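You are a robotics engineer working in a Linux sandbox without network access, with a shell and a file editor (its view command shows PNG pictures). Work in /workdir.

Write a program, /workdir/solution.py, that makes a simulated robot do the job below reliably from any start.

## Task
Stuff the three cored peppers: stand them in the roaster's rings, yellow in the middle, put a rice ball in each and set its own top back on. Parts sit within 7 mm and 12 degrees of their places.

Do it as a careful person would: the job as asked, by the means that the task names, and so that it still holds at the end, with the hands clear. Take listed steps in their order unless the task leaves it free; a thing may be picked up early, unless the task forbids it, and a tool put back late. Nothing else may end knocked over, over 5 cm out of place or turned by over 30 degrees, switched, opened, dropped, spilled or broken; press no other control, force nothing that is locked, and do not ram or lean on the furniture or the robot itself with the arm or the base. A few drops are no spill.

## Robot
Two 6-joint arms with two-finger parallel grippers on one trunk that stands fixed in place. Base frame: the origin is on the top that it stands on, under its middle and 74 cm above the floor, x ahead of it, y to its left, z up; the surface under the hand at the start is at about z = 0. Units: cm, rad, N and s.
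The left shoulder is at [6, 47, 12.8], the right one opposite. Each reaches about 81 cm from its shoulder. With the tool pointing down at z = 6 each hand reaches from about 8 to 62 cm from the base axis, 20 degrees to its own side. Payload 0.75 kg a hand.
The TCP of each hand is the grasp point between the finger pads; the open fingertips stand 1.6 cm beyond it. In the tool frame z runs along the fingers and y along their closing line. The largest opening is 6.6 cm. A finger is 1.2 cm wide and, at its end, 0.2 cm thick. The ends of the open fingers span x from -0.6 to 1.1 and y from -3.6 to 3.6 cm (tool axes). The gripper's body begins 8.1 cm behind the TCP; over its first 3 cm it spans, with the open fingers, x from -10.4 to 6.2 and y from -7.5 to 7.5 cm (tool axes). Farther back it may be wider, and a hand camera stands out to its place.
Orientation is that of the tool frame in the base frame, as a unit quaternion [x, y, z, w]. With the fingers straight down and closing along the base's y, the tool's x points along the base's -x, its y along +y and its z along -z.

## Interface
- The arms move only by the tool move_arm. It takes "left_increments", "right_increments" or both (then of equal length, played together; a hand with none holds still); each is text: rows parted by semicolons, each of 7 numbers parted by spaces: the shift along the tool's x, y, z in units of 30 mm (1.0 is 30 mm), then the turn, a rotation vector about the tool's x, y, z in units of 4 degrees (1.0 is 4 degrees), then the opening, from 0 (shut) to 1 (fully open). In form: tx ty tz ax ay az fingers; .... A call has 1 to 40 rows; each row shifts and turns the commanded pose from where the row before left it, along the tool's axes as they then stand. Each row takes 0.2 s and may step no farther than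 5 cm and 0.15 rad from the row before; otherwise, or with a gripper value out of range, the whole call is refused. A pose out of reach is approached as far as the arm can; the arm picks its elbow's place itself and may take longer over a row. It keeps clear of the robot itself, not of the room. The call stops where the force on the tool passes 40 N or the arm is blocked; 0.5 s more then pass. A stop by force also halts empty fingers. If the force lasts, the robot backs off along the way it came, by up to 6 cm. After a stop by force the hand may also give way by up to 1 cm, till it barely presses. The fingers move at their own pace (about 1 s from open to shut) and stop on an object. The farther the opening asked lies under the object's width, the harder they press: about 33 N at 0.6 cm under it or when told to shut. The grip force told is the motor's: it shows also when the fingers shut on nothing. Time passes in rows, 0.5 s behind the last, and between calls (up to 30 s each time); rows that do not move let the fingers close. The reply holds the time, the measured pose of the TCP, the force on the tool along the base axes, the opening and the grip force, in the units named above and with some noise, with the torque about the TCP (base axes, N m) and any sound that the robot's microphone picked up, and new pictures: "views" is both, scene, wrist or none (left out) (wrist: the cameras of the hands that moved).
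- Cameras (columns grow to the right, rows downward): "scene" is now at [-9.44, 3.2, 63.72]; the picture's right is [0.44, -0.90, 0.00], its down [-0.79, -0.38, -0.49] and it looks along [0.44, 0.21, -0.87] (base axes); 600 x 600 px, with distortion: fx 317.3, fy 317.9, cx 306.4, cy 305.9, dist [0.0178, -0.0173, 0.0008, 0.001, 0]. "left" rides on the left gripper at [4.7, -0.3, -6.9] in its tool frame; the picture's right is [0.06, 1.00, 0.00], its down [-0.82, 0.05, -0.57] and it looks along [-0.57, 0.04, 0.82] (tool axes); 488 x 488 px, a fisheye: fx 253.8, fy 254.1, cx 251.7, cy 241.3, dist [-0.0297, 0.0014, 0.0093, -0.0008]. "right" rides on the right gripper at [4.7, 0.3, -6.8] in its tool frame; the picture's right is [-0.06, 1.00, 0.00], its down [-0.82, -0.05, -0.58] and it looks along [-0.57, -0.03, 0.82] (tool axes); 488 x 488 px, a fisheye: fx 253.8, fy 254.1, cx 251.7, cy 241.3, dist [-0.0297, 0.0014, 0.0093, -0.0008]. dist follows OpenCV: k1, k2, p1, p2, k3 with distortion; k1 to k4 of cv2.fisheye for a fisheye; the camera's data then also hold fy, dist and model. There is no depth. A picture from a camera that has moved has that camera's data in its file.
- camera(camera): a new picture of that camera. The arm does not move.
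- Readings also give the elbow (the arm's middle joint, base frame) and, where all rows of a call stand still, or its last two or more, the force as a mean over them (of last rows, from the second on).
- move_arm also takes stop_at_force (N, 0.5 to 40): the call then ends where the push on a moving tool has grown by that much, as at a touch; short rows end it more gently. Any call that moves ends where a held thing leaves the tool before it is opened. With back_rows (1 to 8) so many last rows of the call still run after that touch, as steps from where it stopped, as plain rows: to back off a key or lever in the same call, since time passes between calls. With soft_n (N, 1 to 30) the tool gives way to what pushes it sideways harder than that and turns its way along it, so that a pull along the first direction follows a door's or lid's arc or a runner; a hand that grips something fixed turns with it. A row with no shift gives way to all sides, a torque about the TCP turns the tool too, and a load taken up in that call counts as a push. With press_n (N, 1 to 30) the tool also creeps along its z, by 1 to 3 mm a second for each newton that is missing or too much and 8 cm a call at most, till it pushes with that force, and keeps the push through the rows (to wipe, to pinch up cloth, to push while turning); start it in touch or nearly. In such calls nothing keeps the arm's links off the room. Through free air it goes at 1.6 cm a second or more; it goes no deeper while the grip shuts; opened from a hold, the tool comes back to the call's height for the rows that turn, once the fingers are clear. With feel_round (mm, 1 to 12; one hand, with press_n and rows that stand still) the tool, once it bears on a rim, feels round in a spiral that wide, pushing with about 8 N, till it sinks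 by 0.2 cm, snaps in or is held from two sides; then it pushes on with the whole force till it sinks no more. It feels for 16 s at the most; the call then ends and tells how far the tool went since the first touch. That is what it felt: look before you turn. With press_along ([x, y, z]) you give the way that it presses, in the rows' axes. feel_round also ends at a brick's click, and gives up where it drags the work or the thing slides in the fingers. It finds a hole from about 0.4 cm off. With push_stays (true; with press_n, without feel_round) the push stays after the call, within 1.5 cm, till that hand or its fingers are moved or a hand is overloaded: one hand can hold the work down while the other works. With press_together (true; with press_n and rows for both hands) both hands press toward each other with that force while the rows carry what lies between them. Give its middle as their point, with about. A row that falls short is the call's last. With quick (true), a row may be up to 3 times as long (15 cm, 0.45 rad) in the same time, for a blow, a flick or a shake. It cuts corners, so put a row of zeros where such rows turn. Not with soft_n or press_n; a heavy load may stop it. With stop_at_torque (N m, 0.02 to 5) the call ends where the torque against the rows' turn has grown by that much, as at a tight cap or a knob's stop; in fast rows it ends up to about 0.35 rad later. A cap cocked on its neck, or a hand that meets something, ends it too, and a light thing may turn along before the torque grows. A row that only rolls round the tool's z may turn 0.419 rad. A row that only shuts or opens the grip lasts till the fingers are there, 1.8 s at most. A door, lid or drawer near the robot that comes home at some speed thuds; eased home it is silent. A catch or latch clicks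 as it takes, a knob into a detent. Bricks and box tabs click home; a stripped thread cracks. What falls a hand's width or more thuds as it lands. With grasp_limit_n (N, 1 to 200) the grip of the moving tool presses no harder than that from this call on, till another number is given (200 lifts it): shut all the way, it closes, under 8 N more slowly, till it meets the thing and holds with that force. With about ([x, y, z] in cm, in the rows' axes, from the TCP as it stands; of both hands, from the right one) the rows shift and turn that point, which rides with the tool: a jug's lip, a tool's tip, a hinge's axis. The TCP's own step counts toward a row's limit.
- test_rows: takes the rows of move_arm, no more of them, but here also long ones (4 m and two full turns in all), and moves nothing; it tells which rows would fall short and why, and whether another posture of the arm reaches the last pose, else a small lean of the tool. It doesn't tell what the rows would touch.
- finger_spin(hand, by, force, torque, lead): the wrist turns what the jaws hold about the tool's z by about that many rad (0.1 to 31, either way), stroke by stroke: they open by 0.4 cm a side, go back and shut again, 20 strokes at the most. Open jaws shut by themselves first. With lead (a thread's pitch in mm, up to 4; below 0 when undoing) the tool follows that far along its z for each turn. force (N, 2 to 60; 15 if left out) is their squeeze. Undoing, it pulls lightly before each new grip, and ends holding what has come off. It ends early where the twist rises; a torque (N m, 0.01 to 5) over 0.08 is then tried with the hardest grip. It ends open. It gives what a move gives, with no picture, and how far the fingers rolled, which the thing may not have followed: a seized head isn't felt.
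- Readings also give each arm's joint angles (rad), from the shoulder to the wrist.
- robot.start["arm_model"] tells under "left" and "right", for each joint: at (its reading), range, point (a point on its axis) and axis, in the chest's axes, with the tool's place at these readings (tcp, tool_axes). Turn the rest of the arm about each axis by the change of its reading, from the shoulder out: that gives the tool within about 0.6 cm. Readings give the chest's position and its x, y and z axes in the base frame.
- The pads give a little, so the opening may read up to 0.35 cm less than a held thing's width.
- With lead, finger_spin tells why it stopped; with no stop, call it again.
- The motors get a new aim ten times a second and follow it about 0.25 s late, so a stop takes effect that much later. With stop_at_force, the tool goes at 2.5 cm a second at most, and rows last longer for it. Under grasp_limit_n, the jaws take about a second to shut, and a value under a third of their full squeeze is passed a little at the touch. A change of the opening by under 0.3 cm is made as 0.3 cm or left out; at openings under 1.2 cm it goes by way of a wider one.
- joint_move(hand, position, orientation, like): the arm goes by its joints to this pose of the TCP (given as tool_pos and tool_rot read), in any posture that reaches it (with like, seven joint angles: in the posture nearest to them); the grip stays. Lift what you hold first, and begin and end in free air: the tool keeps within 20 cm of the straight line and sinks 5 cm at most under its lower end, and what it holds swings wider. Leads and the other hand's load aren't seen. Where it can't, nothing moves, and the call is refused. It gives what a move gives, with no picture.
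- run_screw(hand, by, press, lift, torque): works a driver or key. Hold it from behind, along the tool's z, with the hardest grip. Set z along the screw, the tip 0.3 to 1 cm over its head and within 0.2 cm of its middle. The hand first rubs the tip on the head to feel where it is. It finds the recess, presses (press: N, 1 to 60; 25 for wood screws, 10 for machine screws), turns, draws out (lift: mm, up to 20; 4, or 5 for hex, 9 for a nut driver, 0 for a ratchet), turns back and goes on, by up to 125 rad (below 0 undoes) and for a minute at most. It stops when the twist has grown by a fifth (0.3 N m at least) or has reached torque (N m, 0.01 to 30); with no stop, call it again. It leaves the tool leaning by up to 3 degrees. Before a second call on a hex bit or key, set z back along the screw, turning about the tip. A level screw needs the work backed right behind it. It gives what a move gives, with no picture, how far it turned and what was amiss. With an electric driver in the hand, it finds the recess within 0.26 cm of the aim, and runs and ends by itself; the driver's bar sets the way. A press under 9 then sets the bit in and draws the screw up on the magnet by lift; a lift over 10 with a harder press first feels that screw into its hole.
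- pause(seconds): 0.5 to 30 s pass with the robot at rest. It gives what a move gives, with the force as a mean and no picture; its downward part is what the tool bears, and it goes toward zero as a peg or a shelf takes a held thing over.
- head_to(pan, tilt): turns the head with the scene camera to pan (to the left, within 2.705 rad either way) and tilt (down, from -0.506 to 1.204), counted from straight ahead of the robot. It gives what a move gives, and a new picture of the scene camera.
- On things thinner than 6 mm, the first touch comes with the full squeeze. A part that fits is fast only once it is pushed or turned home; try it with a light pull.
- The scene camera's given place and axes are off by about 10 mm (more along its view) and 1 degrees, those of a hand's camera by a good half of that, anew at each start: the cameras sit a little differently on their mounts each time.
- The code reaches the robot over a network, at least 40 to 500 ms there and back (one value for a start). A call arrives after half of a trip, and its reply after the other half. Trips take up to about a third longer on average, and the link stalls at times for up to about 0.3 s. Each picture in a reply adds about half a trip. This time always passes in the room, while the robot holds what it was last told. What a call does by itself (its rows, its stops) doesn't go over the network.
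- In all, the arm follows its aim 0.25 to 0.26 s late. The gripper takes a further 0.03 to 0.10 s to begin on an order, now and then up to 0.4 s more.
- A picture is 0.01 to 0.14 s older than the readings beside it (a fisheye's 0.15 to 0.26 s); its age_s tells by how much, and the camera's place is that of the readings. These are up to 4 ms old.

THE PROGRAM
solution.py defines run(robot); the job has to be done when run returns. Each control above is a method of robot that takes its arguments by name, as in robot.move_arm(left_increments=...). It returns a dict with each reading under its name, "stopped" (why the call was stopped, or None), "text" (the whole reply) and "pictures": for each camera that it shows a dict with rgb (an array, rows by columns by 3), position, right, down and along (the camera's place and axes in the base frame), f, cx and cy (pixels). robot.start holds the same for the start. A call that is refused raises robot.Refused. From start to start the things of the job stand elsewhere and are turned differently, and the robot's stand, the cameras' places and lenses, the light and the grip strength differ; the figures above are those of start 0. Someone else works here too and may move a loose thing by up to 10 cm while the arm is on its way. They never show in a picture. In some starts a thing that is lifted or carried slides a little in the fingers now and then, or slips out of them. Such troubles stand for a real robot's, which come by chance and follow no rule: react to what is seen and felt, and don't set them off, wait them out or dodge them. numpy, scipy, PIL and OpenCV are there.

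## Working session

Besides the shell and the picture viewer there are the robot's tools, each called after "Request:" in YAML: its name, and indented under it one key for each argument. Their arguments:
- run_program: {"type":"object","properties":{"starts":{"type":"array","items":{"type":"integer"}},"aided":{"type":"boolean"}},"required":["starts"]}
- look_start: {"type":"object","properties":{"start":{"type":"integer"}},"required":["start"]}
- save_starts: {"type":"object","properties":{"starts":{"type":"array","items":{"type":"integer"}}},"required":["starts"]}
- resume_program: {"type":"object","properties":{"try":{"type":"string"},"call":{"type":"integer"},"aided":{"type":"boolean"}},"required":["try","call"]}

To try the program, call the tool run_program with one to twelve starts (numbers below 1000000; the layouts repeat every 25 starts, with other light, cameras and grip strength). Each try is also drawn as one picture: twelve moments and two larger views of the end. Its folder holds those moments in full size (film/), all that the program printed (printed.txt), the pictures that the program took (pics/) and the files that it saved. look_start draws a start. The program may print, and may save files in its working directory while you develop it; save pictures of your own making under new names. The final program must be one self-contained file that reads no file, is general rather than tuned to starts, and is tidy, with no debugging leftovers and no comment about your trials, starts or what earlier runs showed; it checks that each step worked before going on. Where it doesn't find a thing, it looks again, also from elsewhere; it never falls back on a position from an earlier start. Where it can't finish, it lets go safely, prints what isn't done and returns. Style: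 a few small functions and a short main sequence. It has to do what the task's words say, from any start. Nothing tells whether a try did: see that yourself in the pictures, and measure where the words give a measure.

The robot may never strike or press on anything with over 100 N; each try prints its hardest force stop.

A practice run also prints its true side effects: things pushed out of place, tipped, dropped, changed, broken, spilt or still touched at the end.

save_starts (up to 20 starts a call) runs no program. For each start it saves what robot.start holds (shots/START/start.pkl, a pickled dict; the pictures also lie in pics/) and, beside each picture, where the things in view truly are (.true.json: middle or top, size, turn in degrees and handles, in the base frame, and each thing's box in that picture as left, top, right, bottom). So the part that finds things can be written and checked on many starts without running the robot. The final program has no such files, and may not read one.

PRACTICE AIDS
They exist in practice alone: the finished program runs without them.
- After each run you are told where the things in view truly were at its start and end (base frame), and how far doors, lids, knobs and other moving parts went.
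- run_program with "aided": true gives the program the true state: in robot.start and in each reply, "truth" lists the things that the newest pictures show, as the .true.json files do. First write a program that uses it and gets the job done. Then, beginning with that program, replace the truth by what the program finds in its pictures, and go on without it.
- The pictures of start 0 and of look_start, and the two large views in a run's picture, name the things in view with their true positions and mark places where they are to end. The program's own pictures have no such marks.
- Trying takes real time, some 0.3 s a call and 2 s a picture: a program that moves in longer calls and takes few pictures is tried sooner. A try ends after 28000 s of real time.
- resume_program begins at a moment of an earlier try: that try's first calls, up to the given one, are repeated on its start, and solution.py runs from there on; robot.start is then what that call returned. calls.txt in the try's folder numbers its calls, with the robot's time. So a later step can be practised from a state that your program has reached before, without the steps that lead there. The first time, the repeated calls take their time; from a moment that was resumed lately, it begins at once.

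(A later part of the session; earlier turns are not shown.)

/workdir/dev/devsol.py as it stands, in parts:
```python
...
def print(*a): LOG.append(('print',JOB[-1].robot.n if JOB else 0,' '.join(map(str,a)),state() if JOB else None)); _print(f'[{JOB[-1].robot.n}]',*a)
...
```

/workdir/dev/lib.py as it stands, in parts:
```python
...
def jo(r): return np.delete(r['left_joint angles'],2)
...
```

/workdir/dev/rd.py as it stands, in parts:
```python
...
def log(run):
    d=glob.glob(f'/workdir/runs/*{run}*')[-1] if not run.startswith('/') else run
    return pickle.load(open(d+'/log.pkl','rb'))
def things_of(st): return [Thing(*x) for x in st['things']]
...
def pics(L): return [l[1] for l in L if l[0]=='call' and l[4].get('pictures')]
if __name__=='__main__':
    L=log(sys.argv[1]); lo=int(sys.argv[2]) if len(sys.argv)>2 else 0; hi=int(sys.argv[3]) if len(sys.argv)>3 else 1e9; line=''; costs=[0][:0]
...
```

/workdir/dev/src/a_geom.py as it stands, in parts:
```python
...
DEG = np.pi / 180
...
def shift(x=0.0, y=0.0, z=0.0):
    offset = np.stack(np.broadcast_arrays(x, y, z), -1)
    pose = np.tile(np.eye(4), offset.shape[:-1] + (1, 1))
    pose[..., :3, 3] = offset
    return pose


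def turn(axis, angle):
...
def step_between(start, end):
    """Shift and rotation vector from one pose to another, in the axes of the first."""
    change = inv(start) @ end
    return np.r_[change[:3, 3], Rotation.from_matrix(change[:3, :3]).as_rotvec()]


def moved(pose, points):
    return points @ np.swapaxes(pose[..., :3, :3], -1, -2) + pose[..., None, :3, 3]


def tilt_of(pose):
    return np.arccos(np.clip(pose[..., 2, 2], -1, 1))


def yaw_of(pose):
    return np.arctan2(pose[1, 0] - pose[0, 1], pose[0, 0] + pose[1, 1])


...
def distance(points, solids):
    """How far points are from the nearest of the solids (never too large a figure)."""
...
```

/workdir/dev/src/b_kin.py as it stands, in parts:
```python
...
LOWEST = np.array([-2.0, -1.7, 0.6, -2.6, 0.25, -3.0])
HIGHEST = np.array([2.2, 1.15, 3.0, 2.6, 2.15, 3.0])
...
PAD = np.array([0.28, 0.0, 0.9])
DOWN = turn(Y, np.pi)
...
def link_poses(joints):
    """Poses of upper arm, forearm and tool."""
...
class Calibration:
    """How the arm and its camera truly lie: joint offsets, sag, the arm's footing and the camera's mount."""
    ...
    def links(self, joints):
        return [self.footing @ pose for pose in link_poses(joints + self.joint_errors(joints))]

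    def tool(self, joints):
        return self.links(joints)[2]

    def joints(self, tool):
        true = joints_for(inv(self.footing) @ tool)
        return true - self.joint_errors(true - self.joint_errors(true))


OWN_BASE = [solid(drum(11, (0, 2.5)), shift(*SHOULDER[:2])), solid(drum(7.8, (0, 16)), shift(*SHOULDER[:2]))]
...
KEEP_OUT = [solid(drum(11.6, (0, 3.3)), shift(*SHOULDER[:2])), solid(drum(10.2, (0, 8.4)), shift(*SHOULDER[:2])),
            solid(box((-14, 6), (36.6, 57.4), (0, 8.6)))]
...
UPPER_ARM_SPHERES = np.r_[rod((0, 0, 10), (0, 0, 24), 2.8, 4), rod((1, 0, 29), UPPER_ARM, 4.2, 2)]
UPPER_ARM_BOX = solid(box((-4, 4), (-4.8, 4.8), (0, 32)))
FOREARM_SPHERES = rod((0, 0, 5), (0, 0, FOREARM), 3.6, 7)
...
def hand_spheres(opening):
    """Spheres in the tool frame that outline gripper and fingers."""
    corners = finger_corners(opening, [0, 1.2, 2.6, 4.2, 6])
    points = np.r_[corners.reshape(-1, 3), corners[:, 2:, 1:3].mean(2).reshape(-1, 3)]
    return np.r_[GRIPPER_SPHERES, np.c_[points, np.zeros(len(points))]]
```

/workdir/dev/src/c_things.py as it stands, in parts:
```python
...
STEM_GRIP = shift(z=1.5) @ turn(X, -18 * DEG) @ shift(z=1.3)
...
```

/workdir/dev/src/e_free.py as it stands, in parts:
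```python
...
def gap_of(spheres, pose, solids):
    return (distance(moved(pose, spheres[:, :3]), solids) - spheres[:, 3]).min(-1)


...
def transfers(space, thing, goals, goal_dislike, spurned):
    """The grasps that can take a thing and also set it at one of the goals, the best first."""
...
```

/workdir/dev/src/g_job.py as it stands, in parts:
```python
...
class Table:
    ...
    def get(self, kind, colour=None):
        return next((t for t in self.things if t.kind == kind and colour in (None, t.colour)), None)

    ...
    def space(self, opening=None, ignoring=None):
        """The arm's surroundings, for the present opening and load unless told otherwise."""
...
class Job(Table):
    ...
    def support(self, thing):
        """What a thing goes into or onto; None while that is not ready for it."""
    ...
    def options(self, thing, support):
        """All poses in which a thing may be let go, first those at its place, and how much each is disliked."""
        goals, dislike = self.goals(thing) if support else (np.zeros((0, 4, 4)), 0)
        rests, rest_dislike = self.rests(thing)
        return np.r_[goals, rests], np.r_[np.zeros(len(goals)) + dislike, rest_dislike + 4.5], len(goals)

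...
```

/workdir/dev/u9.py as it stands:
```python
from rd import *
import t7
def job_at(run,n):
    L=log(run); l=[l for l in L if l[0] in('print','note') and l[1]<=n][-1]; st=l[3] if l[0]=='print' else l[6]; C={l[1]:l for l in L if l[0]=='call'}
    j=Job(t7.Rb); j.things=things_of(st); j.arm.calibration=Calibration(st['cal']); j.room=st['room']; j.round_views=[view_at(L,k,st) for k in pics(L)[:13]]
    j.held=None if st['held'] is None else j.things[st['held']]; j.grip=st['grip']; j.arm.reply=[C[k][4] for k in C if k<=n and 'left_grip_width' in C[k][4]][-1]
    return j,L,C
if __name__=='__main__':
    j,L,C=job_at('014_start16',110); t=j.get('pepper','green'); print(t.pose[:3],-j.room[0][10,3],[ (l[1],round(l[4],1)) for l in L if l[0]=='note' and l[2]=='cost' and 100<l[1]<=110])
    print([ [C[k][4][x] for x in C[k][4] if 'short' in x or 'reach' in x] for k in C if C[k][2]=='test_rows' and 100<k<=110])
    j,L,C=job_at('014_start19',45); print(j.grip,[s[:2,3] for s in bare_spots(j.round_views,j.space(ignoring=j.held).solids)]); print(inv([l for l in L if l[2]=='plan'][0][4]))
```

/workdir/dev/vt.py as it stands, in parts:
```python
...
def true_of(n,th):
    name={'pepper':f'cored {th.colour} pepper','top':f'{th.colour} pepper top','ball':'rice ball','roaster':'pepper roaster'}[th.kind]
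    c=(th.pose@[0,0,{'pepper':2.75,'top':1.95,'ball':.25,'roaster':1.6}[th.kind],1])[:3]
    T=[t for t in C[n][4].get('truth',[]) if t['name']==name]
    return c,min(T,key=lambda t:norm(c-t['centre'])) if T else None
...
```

```bash
cd /workdir; for s in 4 9 10; do ls runs/016_start$s | tr '\n' ' '; cat runs/016_start$s/printed.txt | tail -3; done; dmesg 2>/dev/null | tail -5; cat /sys/fs/cgroup/memory.max /sys/fs/cgroup/memory.events 2>/dev/null; free -m; ls -ld --time-style=full-iso runs/016_start*/log.pkl | awk '{print $7,$9}'; cd dev; python rd.py 016_start19 150 380 | cut -c1-330
```

```text
calls.txt film film.png pics printed.txt solution.py calls.txt film film.png pics printed.txt solution.py calls.txt film film.png pics printed.txt solution.py                total        used        free      shared  buff/cache   available
Mem:            3984         344        3360          13         503        3640
Swap:              0           0           0
19:46:43.082258582 runs/016_start16/log.pkl
19:49:43.050266173 runs/016_start19/log.pkl
19:46:17.200384876 runs/016_start2/log.pkl
19:51:54.674271724 runs/016_start3/log.pkl
19:50:16.070267565 runs/016_start8/log.pkl
 h150(1.5/1 0.69) t150r(0.7/0 0.47) h152(1.0/2 0.67) h155(0.9/1 0.65) h155(0.8/1 0.66) PUT157[-1.  -1.3  0.1]/0.3 t163p(1.9/0 0.75)
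[164] t=469 rice ball cost 2.8#1 tilt 0: t168b(0.2/0 0.83) t176b(0.7/0 0.81)
[178] Looking again: the hand does not get to the rice ball c190p(0.5/0 0.61) c190p(0.6/0 0.74) c190b(0.2/0 0.79) c190b(0.3/0 0.76) c190b(0.2/0 0.76) in[] in[] in[]
[191] t=528 rice ball cost 2.9#1 tilt 0: t195b(0.7/0 0.83) t202b(1.2/0 0.79) h206(0.3/0 0.68) h208(0.9/0 0.67) t208p(1.3/1 0.83) h210(1.9/0 0.74) h212(0.2/0 0.70) PUT214[-0.2  1.1 -1.6]/0.3 in[0.6 0.6]
[221] t=590 rice ball cost 3.3#1 tilt 10: t224b(1.3/0 0.83) t229b(1.3/0 0.75)
[231] Looking again: the hand does not get to the rice ball c243b(0.1/0 0.76) c243b(0.1/0 0.74) in[] in[] in[]
[244] t=638 rice ball cost 3.6#1 tilt 10: t248b(0.1/0 0.86) t252b(0.3/0 0.80) h255(1.3/0 0.80) h258(2.5/0 0.70) t258p(1.2/1 0.60) h260(1.5/0 0.76) h265(0.6/0 0.66) W265(78,0.40) PUT267[-0.  -0.1  0.2]/0.6 in[0.8 0.7]
[274] t=704 rice ball cost 4.7#1 tilt 30: t277b(0.5/0 0.80) t281b(1.7/0 0.72) h286(0.8/0 0.71) h289(1.1/0 0.75) W289(124,0.43) t289p(1.5/1 0.83) h291(0.5/0 0.74) h294(1.2/0 0.73) PUT296[ 1.3 -0.6  0.3]/0.3 in[0.5 0.3]
[303] t=768 yellow top cost 0.2#1 tilt 5: t306t(0.0/0 0.00)
[306] Looking again: the yellow top is not where it was c317t(0.0/0 0.00) c317t(0.0/0 0.00) c317t(0.1/0 0.83) c317p(0.0/0 0.48) c317p(0.3/0 0.42) c317p(2.6/5 0.55) in[] in[] in[]
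[318] t=806 red top cost 1.5#1 tilt 8: t322t(0.8/0 0.89) t328t(1.2/0 0.85) h333(1.3/5 0.79) W333(14,0.15) h336(1.7/4 0.81) t336p(0.3/1 0.82) h338(0.5/1 0.81) h341(0.4/1 0.79) PUT342[ 0.3 -0.1 -0.9]/0.3 t351t(1.1/7 0.67)
[352] t=890 red top cost 0.2#1 tilt 0: t356t(0.7/3 0.80) t364t(0.0/0 0.00)
[364] Looking again: the red top is not where it was c376r(0.9/0 0.42) c376t(0.2/0 0.67) c376p(0.2/1 0.67) c376p(0.3/1 0.59) c376p(0.5/0 0.36) c376p(3.5/7 0.62) in[0.7 0.6] in[] in[]
[377] t=949 green top cost 0.2#1 tilt 4:
```

```bash
cd /workdir/dev; cat > w6.py <<'E'
from rd import *
L=log('016_start19'); C={l[1]:l for l in L if l[0]=='call'}
N=[l for l in L if l[0]=='note']; st=[l for l in N if l[1]==176][0][6]; c=Calibration(st['cal']); pl=[l for l in N if l[2]=='plan' and l[1]==164][0]; th=things_of(st)[pl[3]]; goal=th.pose@pl[4]
for k in range(167,180):
    r=C[k][4]
    if 'left_joint angles' in r: s=step_between(c.tool(jo(r)),goal); print(k,(s[:3]*10).round(1),(s[3:]/DEG).round(1),((c.joints(goal)-jo(r))*1e3).round(0),r['left_ft_force'],r['left_grip_width'])
print(goal[:3,3],jo(r))
E
python w6.py; python rd.py 016_start3 | grep -v "rice ball cost" | sed 's/ h[0-9]*([^)]*)//g' | cut -c1-200;  python rd.py 016_start8 | grep -v "rice ball cost" | sed 's/ h[0-9]*([^)]*)//g' | cut -c1-200
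```

```text
167 [-1.2  1.9 43.2] [-0.3 -0.2  0.3] [   0.   37.   79.   -5. -120.   -5.] [0.1, 1.0, 1.0] 4.8
168 [-1.8  2.  42.1] [-0.4 -0.4  0.3] [   0.   36.   77.   -5. -120.   -5.] [-0.8, 1.2, 0.5] 4.8
169 [ 0.9 -0.7 35.4] [ 0.3  0.3 -0.4] [  0.  32.  62.   4. -88.   5.] [0.7, -0.3, 1.9] 4.8
170 [-0.9  0.5 34.8] [-0.  -0.2  0.4] [  0.  32.  60.  -0. -94.  -7.] [2.0, -5.9, 0.0] 4.8
171 [-0.8  0.3  1.2] [-0.4  0.2 -0.3] [  2.   8. -10.  -7.   6.   9.] [0.5, -1.6, 1.9] 4.8
172 [-2.2 -0.2 -1.5] [ 0.1 -0.3  0.2] [  0.   3. -10.   2.   2.  -3.] [-3.3, 6.2, 0.0] 4.8
173 [-2.   2.4 -1.5] [-0.1 -0.4 -0.2] [ -4.   3. -10.  -0.   1.  -0.] [-2.2, 5.1, 0.4] 4.8
174 [ 0.5 -1.4  1.2] [-0.1  0.3 -0. ] [ 3.  3. -1. -2.  4.  4.] [-2.9, 5.4, -0.1] 4.8
175 [ 0.3 -0.4 -2. ] [ 0.4  0.2 -0. ] [-2.  1. -8.  7. 13. -3.] [2.0, -3.5, 0.6] 4.8
176 [-0.3 -0.3 -2.6] [ 0.4  0.1 -0. ] [ -2.   1. -10.   7.  13.  -3.] [0.5, -2.9, 1.5] 4.8
177 [-1.9  0.1 -1.4] [-0.3 -0.3  0.2] [ 2.  1. -6. -5. -1. -0.] [-2.5, 4.7, -0.6] 4.8
178 [ 1.8 -1.3  4. ] [ 0.3  0.4 -0.2] [ 0.  3.  9.  5. -3.  2.] [-2.4, 5.6, -0.2] 4.8
179 [ 2.1 -1.4  3.5] [ 0.3  0.4 -0.2] [ 0.  1. 11.  5. -3.  2.] [-1.2, 4.7, -0.1] 4.8
[27.67 -2.86  3.1 ] [ 1.14  0.77  1.02  0.12  1.34 -0.12]
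 in[0. 0. 0.] in[0. 0.] in[0. 0.]
[28] t=83 yellow pepper cost 1.1#1 tilt 1: t32p(0.4/0 0.81) t37p(0.4/1 0.76) t44r(0.8/0 0.70) PUT54[-1.1 -0.9 -0.2]/0.5 t60p(1.8/2 0.67)
[61] t=169 red pepper cost 1.0#1 tilt 1: t64p(0.8/0 0.77) t68p(0.5/3 0.73) t75r(0.5/0 0.67) PUT85[-0.1 -0.2 -1.5]/0.6 t91p(2.2/3 0.65)
[92] t=231 green pepper cost 5.3#1 tilt 17: t96p(1.9/0 0.82) t100p(0.4/0 0.75) PUT113[-1.5 -0.9 -2.7]/0.4 t119p(11.2/3 0.68)
[120] t=302 green pepper cost 1.0#1 tilt 2: t123p(1.2/2 0.78) t131p(1.0/2 0.71) t138r(1.4/1 0.59) W145(48,0.47) PUT147[ 1.  -0.4 -0.6]/0.4 t153p(1.8/1 0.58)
[252] t=546 yellow top cost 2.0#1 tilt 5: t256t(0.9/1 0.85) t261t(1.2/1 0.71) t269p(0.8/1 0.89) PUT276[-0.   0.2 -1.4]/0.2 t284t(1.4/0 0.75)
[285] t=627 red top cost 0.7#1 tilt 13: t289t(1.1/0 0.82) t296t(0.7/1 0.83) t302p(0.4/1 0.62) PUT308[ 0.3 -0.4 -0.5]/0.2 t316t(1.7/0 0.74)
[317] t=698 green top cost 0.4#1 tilt 20: t321t(1.3/1 0.89) t325t(0.2/1 0.84) t330p(0.6/1 0.79) PUT340[-0.3 -1.6  0.6]/0.5 t348t(1.8/8 0.62)
[349] t=771 green top cost 0.1#1 tilt 1: t353t(0.9/2 0.71) t359t(0.4/1 0.66) t364p(0.2/2 0.81) PUT371[-0.4 -0.8 -0.1]/0.4 t379t(2.3/2 0.69) c387r(1.6/1 0.50) c387t(0.6/0 0.55) c387t(0.6/0 0.60) c387t(
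[388] t=862 yellow top cost 4.8#1 tilt 0: t392t(1.1/0 0.85) t399t(0.4/2 0.68) PUT413[ 0.9 -0.2 -1.2]/0.2 t421t(1.4/6 0.77)
[422] t=939 yellow pepper cost 2.1#1 tilt 5: t426p(0.6/14 0.80) t434p(0.5/1 0.82) t440r(1.7/0 0.45) PUT448[ 0.3 -1.9  0.4]/0.4 t454p(3.9/1 0.77)
[455] t=1008 yellow pepper cost 2.1#1 tilt 5: t459p(1.9/1 0.83) t467p(0.5/1 0.82) t474r(2.6/0 0.53) PUT484[ 0.3  1.1 -2. ]/0.3 t490p(2.7/2 0.72)
[491] t=1080 yellow top cost 0.1#1 tilt 1: t494t(1.2/1 0.88) t501t(0.4/2 0.86) t508p(1.3/1 0.85) PUT514[-0.5  0.1 -0.7]/0.2 t522t(0.9/7 0.75) c529r(1.5/0 0.58) c529t(0.3/0 0.74) c529t(0.2/0 0.76) c529
[534] Done.
 in[0. 0. 0.] in[0.] in[0.]
[28] t=89 yellow pepper cost 1.1#1 tilt 0: t31p(0.8/1 0.86) t39p(0.6/2 0.79) t46r(1.0/0 0.59) PUT52[ 0.5  0.2 -1. ]/0.3 t58p(0.8/2 0.81)
[59] t=176 red pepper cost 1.3#1 tilt 0: t63p(0.8/1 0.83) t71p(0.7/1 0.74) t78r(0.5/0 0.58) PUT84[-0.1  0.6 -0.9]/0.2 t90p(1.4/2 0.75)
[91] t=251 green pepper cost 2.7#1 tilt 21: t95p(0.6/3 0.76) t103p(0.3/1 0.79) W108(11,0.42) t111r(1.4/0 0.68) PUT121[ 1.9 -2.1  0.2]/0.8 t127p(4.0/2 0.80)
[128] t=339 green pepper cost 2.0#1 tilt 4: t131p(0.9/1 0.84) t139p(0.6/1 0.69) t146r(1.2/0 0.70) PUT153[ 1.  -0.2 -0.8]/0.3 t159p(3.9/3 0.78)
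[160] t=415 green pepper cost 2.0#1 tilt 4: t163p(1.3/1 0.79) t166p(0.5/1 0.70) t172r(0.5/0 0.74) PUT182[-0.4  0.2 -0.9]/0.3 t188p(1.4/2 0.74)
[289] t=698 yellow top cost 1.0#1 tilt 14: t293t(1.1/1 0.91) t298t(0.4/1 0.84) t306p(1.0/1 0.87) PUT313[ 1.8 -0.  -1.6]/0.3 t321t(1.3/7 0.79)
[322] t=778 yellow top cost 0.2#1 tilt 0: t325t(0.2/3 0.83) t333t(0.7/0 0.59) t338p(0.9/0 0.84) PUT347[-0.7 -0.1 -0.3]/0.1 t355t(2.1/5 0.78)
[356] t=849 red top cost 0.2#1 tilt 1: t360t(1.2/1 0.90) t368t(0.1/1 0.83) t375p(1.5/1 0.81) PUT381[ 0.   0.2 -0.6]/0.3 t389t(1.3/7 0.80)
[390] t=923 red top cost 0.2#1 tilt 1: t393t(0.7/3 0.81) t398t(0.4/2 0.54) t405p(0.8/1 0.86) PUT415[-0.2 -0.3 -0.4]/0.4 t423t(0.8/1 0.75)
[424] t=995 green top cost 0.2#1 tilt 2: t428t(1.0/0 0.88) t434t(0.4/1 0.83) t441p(0.3/2 0.74) PUT451[ 0.3  0.5 -0.5]/0.5 t459t(2.3/4 0.69) c466r(1.0/0 0.53) c466t(0.2/0 0.72) c466t(0.4/0 0.73) c466t(
[471] Done.
```

```bash
cd /workdir/dev; cat > vy.py <<'E'
from rd import *
def true_of(C,n,th):
    name={'pepper':f'cored {th.colour} pepper','top':f'{th.colour} pepper top','ball':'rice ball','roaster':'pepper roaster'}[th.kind]
    c=(th.pose@[0,0,{'pepper':2.75,'top':1.95,'ball':.25,'roaster':1.6}[th.kind],1])[:3]
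    T=[t for t in C[n][4].get('truth',[]) if t['name']==name]
    return c,min(T,key=lambda t:norm(c-t['centre'])) if T else None
w=lambda a:(a+45)%90-45
if __name__=='__main__':
  for run in sys.argv[1:]:
    L=log(run); C={l[1]:l for l in L if l[0]=='call'}; after=False; out=run
    for l in L:
        if l[0]!='note': continue
        _,n,tag,i,a,b,st,t=l
        if tag=='put': after=things_of(st)[i].kind!='ball'; continue
        if tag=='track' and after:
            after=False; S=things_of(st); th=S[i]; sup=S[0] if th.kind=='pepper' else [x for x in S if x.kind=='pepper' and x.colour==th.colour][0]
            (c,T),(cs,TS)=true_of(C,n,th),true_of(C,n,sup)
            if not(T and TS): continue
            def off(c,cs,yaw):
                d=turn(Z,-yaw)[:2,:2]@(np.array(c)-cs)[:2]
                if th.kind=='pepper': d[0]-=8.22*np.round(d[0]/8.22)
                return (d*10).round().astype(int)
            out+=f'\n {n} {th.colour[0]}{th.kind[0]} est {off(c,cs,yaw_of(S[0].pose))} y{w((yaw_of(th.pose)-yaw_of(sup.pose))/DEG):.0f} t{tilt_of(th.pose)/DEG:.0f} true {off(T["centre"],TS["centre"],yaw_of(S[0].pose))} y{w(T["yaw"]-TS["yaw"]):.0f} t{T["tilt"]}'
    print(out.replace('\n',' |'))
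E
python vy.py 016_start3 016_start8 016_start19 016_start2 016_start16; python rd.py 016_start3 380 388;python rd.py 016_start19 352 366
```

```text
016_start3 | 60 yp est [1 1] y2 t1 true [2 2] y2 t0 | 91 rp est [-2  0] y-3 t2 true [-2  0] y-3 t0 | 119 gp est [  8 253] y-44 t2 true [  9 254] y-44 t0 | 153 gp est [0 2] y0 t1 true [1 2] y0 t0 | 284 yt est [ 0 -1] y0 t0 true [1 0] y0 t0 | 316 rt est [-1 -2] y-0 t0 true [ 0 -1] y0 t0 | 348 gt est [1 2] y8 t1 true [1 1] y8 t0 | 379 gt est [2 0] y1 t1 true [2 0] y3 t0 | 421 yt est [171 132] y26 t1 true [169 133] y41 t0 | 454 yp est [3 2] y1 t0 true [2 2] y1 t0 | 490 yp est [-2 -1] y-2 t0 true [-1 -2] y-1 t0 | 522 yt est [-1  0] y-7 t1 true [-1  0] y-5 t0
016_start8 | 58 yp est [ 0 -1] y-0 t2 true [ 1 -1] y-1 t0 | 90 rp est [ 0 -1] y-2 t1 true [1 0] y-2 t0 | 127 gp est [-1  4] y-2 t1 true [-1  2] y-2 t0 | 159 gp est [-4 -1] y-3 t1 true [-3 -1] y-2 t0 | 188 gp est [ 1 -1] y-2 t2 true [ 2 -1] y-1 t0 | 321 yt est [-1  0] y-7 t0 true [0 0] y-6 t0 | 355 yt est [1 1] y-5 t1 true [1 1] y-5 t0 | 389 rt est [ 0 -2] y7 t1 true [ 0 -2] y8 t0 | 423 rt est [ 1 -1] y-1 t1 true [1 0] y0 t0 | 459 gt est [-1 -3] y3 t1 true [-1 -1] y6 t0
016_start19 | 65 gp est [-37 -94] y-16 t82 true [-40 -97] y-3 t82 | 101 gp est [ 1 -1] y3 t0 true [ 1 -4] y2 t0 | 133 yp est [-1  1] y-2 t1 true [-1  1] y-2 t0 | 163 rp est [ 1 -1] y-0 t0 true [1 1] y0 t0 | 351 rt est [-1 -1] y-7 t0 true [-1 -1] y-3 t0 | 409 gt est [0 0] y-3 t0 true [0 0] y-3 t0 | 443 yt est [-1  1] y3 t0 true [-1  1] y0 t0
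016_start2 | 59 yp est [0 2] y2 t1 true [1 1] y2 t0 | 91 rp est [ 0 -1] y-0 t0 true [ 0 -1] y0 t0 | 123 gp est [-2  1] y-2 t1 true [-2  1] y-1 t0 | 249 yt est [0 0] y-1 t1 true [0 0] y0 t0 | 286 rt est [0 0] y1 t0 true [0 0] y1 t0 | 324 gt est [-2 -2] y-0 t0 true [-2  0] y4 t0
016_start16 | 73 yp est [-1  3] y1 t1 true [0 3] y1 t0 | 108 rp est [1 0] y0 t0 true [1 1] y1 t0 | 147 gp est [-1  0] y-2 t1 true [ 0 -1] y-2 t0 | 285 yt est [-2 -2] y-2 t1 true [-1 -2] y-1 t0 | 391 gt est [-1 -2] y-5 t1 true [-1 -2] y-3 t0
 c387r(1.6/1 0.50) c387t(0.6/0 0.55) c387t(0.6/0 0.60) c387t(0.6/0 0.57) c387p(0.2/1 0.34) c387p(1.1/13 0.45) c387p(0.7/0 0.60) c387p(0.5/0 0.48) in[] in[] in[]
[388] t=862 yellow top cost 4.8#1 tilt 0:Traceback (most recent call last):
  File "/workdir/dev/rd.py", line 23, in <module>
    if tag=='plan': line+=f'\n[{n}] t={t:.0f} {th.name} cost {costs[-1]:.1f}#{len(costs)} tilt {180-tilt_of(th.pose@a)/DEG:.0f}:'; costs=[]
                                                              ~~~~~^^^^
IndexError: list index out of range
```

```bash
cd /workdir/dev; cat > w7.py <<'E'
from u9 import *
j,L,C=job_at('016_start16',299); t=j.get('top','red'); print(t.pose[:3],[ (l[1],round(l[4],1)) for l in L if l[0]=='note' and l[2]=='cost' and 284<l[1]<=299])
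print([C[k][4].get('left hand would fall short','')[:90][-38:] for k in C if C[k][2]=='test_rows' and 284<k<=299])
sp=j.space(3.0,t); c=j.arm.calibration; H=hand_spheres(3.0)
goals,d,_=j.options(t,j.support(t))
for g in itertools.islice(transfers(sp,t,goals,d,[]),8):
    T=t.pose@g; q=c.joints(T); u,f,_=c.links(q); un,_,Tn=link_poses(q); G=np.stack([distance(moved(Tn,H[:,:3]),[k])-H[:,3] for k in KEEP_OUT]); i,k=np.unravel_index(G.argmin(),G.shape)
    print(np.array([gap_of(H,T,j.room),gap_of(H,T,OWN_BASE),gap_of(H,inv(u)@T,[UPPER_ARM_BOX]),G.min(),gap_of(H,inv(un)@Tn,[UPPER_ARM_BOX])]).round(1),i,k,moved(Tn,H[:,:3])[k].round(1),q.round(2))
E
python w7.py
```

```text
[[ 0.27 -0.94 -0.22 17.01]
 [ 0.96  0.27  0.03 56.54]
 [ 0.04 -0.22  0.97  0.49]] [(285, np.float64(4.0)), (286, np.float64(4.1)), (287, np.float64(4.5)), (288, np.float64(4.6)), (289, np.float64(4.7)), (290, np.float64(4.8)), (291, np.float64(4.9)), (292, np.float64(5.3)), (293, np.float64(5.4)), (294, np.float64(5.4)), (295, np.float64(5.5)), (296, np.float64(5.6)), (297, np.float64(6.7)), (298, np.float64(6.8))]
["'s body; short by 4.2 cm and 0.0 rad; ", 'ody; short by 3.4 cm and 0.0 rad; no c', 'ody; short by 3.0 cm and 0.0 rad; no c', 'ody; short by 2.0 cm and 0.0 rad; no c', "'s body; short by 3.8 cm and 0.0 rad; ", "'s body; short by 4.1 cm and 0.0 rad; ", "obot's body; short by 0.9 cm and 0.052", 'ody; short by 2.3 cm and 0.0 rad; no c', "'s body; short by 1.7 cm and 0.0 rad; ", "obot's body; short by 0.6 cm and 0.087", 'ody; short by 1.5 cm and 0.0 rad; no c', "'s body; short by 2.6 cm and 0.0 rad; ", "'s body; short by 1.4 cm and 0.0 rad; ", 'ody; short by 1.2 cm and 0.0 rad; no c']
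 rt:8.8[3.8 1.2 6.7 0.4 6.6] 0 17 [14.7 55.3  2.8] [-0.59 -0.26  2.59 -0.15  1.12 -0.57]
 rt:9.0[2.4 1.4 6.8 0.4 6.4] 0 17 [15.1 54.9  2.8] [-0.86 -0.28  2.59  0.05  1.11 -0.71]
 rt:9.4[3.9 1.1 8.4 0.5 8.2] 0 17 [14.6 55.4  2.9] [-0.5  -0.12  2.52 -0.21  1.22 -0.45]
 rt:9.5[2.2 1.4 8.4 0.4 8.1] 0 17 [15. 55.  3.] [-0.75 -0.16  2.52 -0.03  1.2  -0.58]
 rt:9.6[3.8 1.2 4.9 0.4 4.7] 0 38 [14.6 55.4  2.8] [-0.57 -0.23  2.57 -0.18  1.17  2.61]
 rt:9.7[6.2 1.1 6.7 0.3 6.4] 1 29 [14.4 53.4  7. ] [-0.32 -0.21  2.6  -0.35  1.16 -0.38]
 rt:10.1[6.3 1.1 4.5 0.4 4.3] 1 54 [15.  52.5  8.8] [-0.3  -0.17  2.58 -0.37  1.21  2.8 ]
 rt:10.3[2.2 1.4 6.1 0.5 5.9] 0 38 [15.  55.1  3.1] [-0.73 -0.13  2.5  -0.07  1.24  2.59]
```

```bash
cd /workdir/dev; cat > w2.py <<'E'
from u9 import *
j,L,C=job_at('016_start16',284); t=j.get('top','red'); rng=np.random.default_rng(0); N=60000
print([C[k][4].get('left hand would fall short','')[:12] for k in C if C[k][2]=='test_rows' and 284<k<=299]); print((t.pose@STEM_GRIP)[:3])
h,a,p,l,d=rng.uniform(0,.3,N),rng.uniform(0,360,N)*DEG,rng.uniform(-65,65,N)*DEG,rng.uniform(-25,25,N)*DEG,rng.uniform(-.0,0,N)
G=STEM_GRIP@shift(z=h)@turn(Z,a)@turn(Y,p)@turn(X,l)@DOWN@shift(*-PAD)@shift(z=d); c=j.arm.calibration; sp=j.space(6.6,t)
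q=c.joints(t.pose@G); ok=((q>LOWEST)&(q<HIGHEST+[0,0,.1,0,0,0])).all(1); G,h,a,p,l,d=[x[ok] for x in(G,h,a,p,l,d)]
H=hand_spheres(3.0); T=t.pose@G; q=c.joints(T); u,f,_=c.links(q); un,_,Tn=link_poses(q)
g=np.stack([gap_of(H,T,j.room),gap_of(H,T,OWN_BASE),gap_of(H,inv(u)@T,[UPPER_ARM_BOX]),gap_of(H,Tn,KEEP_OUT),gap_of(H,inv(un)@Tn,[UPPER_ARM_BOX]),np.minimum(gap_of(FOREARM_SPHERES,f,j.room),gap_of(UPPER_ARM_SPHERES,u,j.room))],1)
ok=(g.min(1)>0.0); print(ok.sum())
idx=np.where(ok)[0]; idx=idx[np.argsort(-g[idx].min(1))]; idx=np.r_[idx[:20],rng.choice(idx[20:],200,replace=False)]
for k in idx[:6]: print(f'h{h[k]:.1f} a{a[k]/DEG:.0f} p{p[k]/DEG:.0f} l{l[k]/DEG:.0f}',g[k].round(1),q[k].round(1))
pickle.dump(dict(q=q[idx],T=T[idx],up=c.joints(T[idx]@shift(z=-4.5)),g=g[idx],par=np.c_[h,d,a/DEG,p/DEG,l/DEG][idx],cal=c.values,room=j.room,things=[(x.kind,x.colour,x.pose) for x in j.things]),open('/workdir/dev/w2.pkl','wb'))
print(C[284][4]['left_grip_width'])
E
python w2.py; python - <<'E'
import cv2
a=cv2.imread('/workdir/runs/016_start16/pics/'+sorted(f for f in __import__('os').listdir('/workdir/runs/016_start16/pics') if 'scene.png' in f)[-1]); cv2.imwrite('/workdir/dev/t.png',cv2.resize(a[150:450,0:300],None,fx=2,fy=2))
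E
```

```text
['row 16, 17, ', 'row 16, 17 (', 'row 16, 17 (', 'row 16, 17 (', 'row 16, 17, ', 'row 16, 17, ', 'row 15, 16, ', 'row 16, 17 (', 'row 16, 17, ', 'row 15, 16, ', 'row 16, 17 (', 'row 16, 17, ', 'row 16, 17, ', 'row 16, 17 (']
[[ 0.27 -0.82 -0.5  16.03]
 [ 0.96  0.25  0.11 56.72]
 [ 0.04 -0.51  0.86  3.07]]
3475
h0.2 a335 p26 l22 [1.1 1.3 5.4 1.2 5.2 5.3] [-0.9 -0.4  2.7  0.   1.  -0.2]
h0.1 a333 p29 l22 [1.2 1.9 5.7 1.1 5.5 4.9] [-0.8 -0.3  2.6  0.   1.1 -0.2]
h0.1 a333 p31 l23 [1.5 2.  5.7 1.1 5.5 5.2] [-0.8 -0.3  2.6 -0.   1.1 -0.2]
h0.2 a334 p24 l23 [1.4 1.1 5.3 1.1 5.1 6. ] [-0.8 -0.4  2.7  0.   1.  -0.1]
h0.0 a332 p31 l21 [1.3 2.  5.8 1.1 5.6 4.6] [-0.8 -0.3  2.6  0.   1.1 -0.2]
h0.0 a333 p32 l24 [1.5 2.  5.8 1.1 5.6 5. ] [-0.8 -0.3  2.6 -0.   1.1 -0.1]
6.6
```

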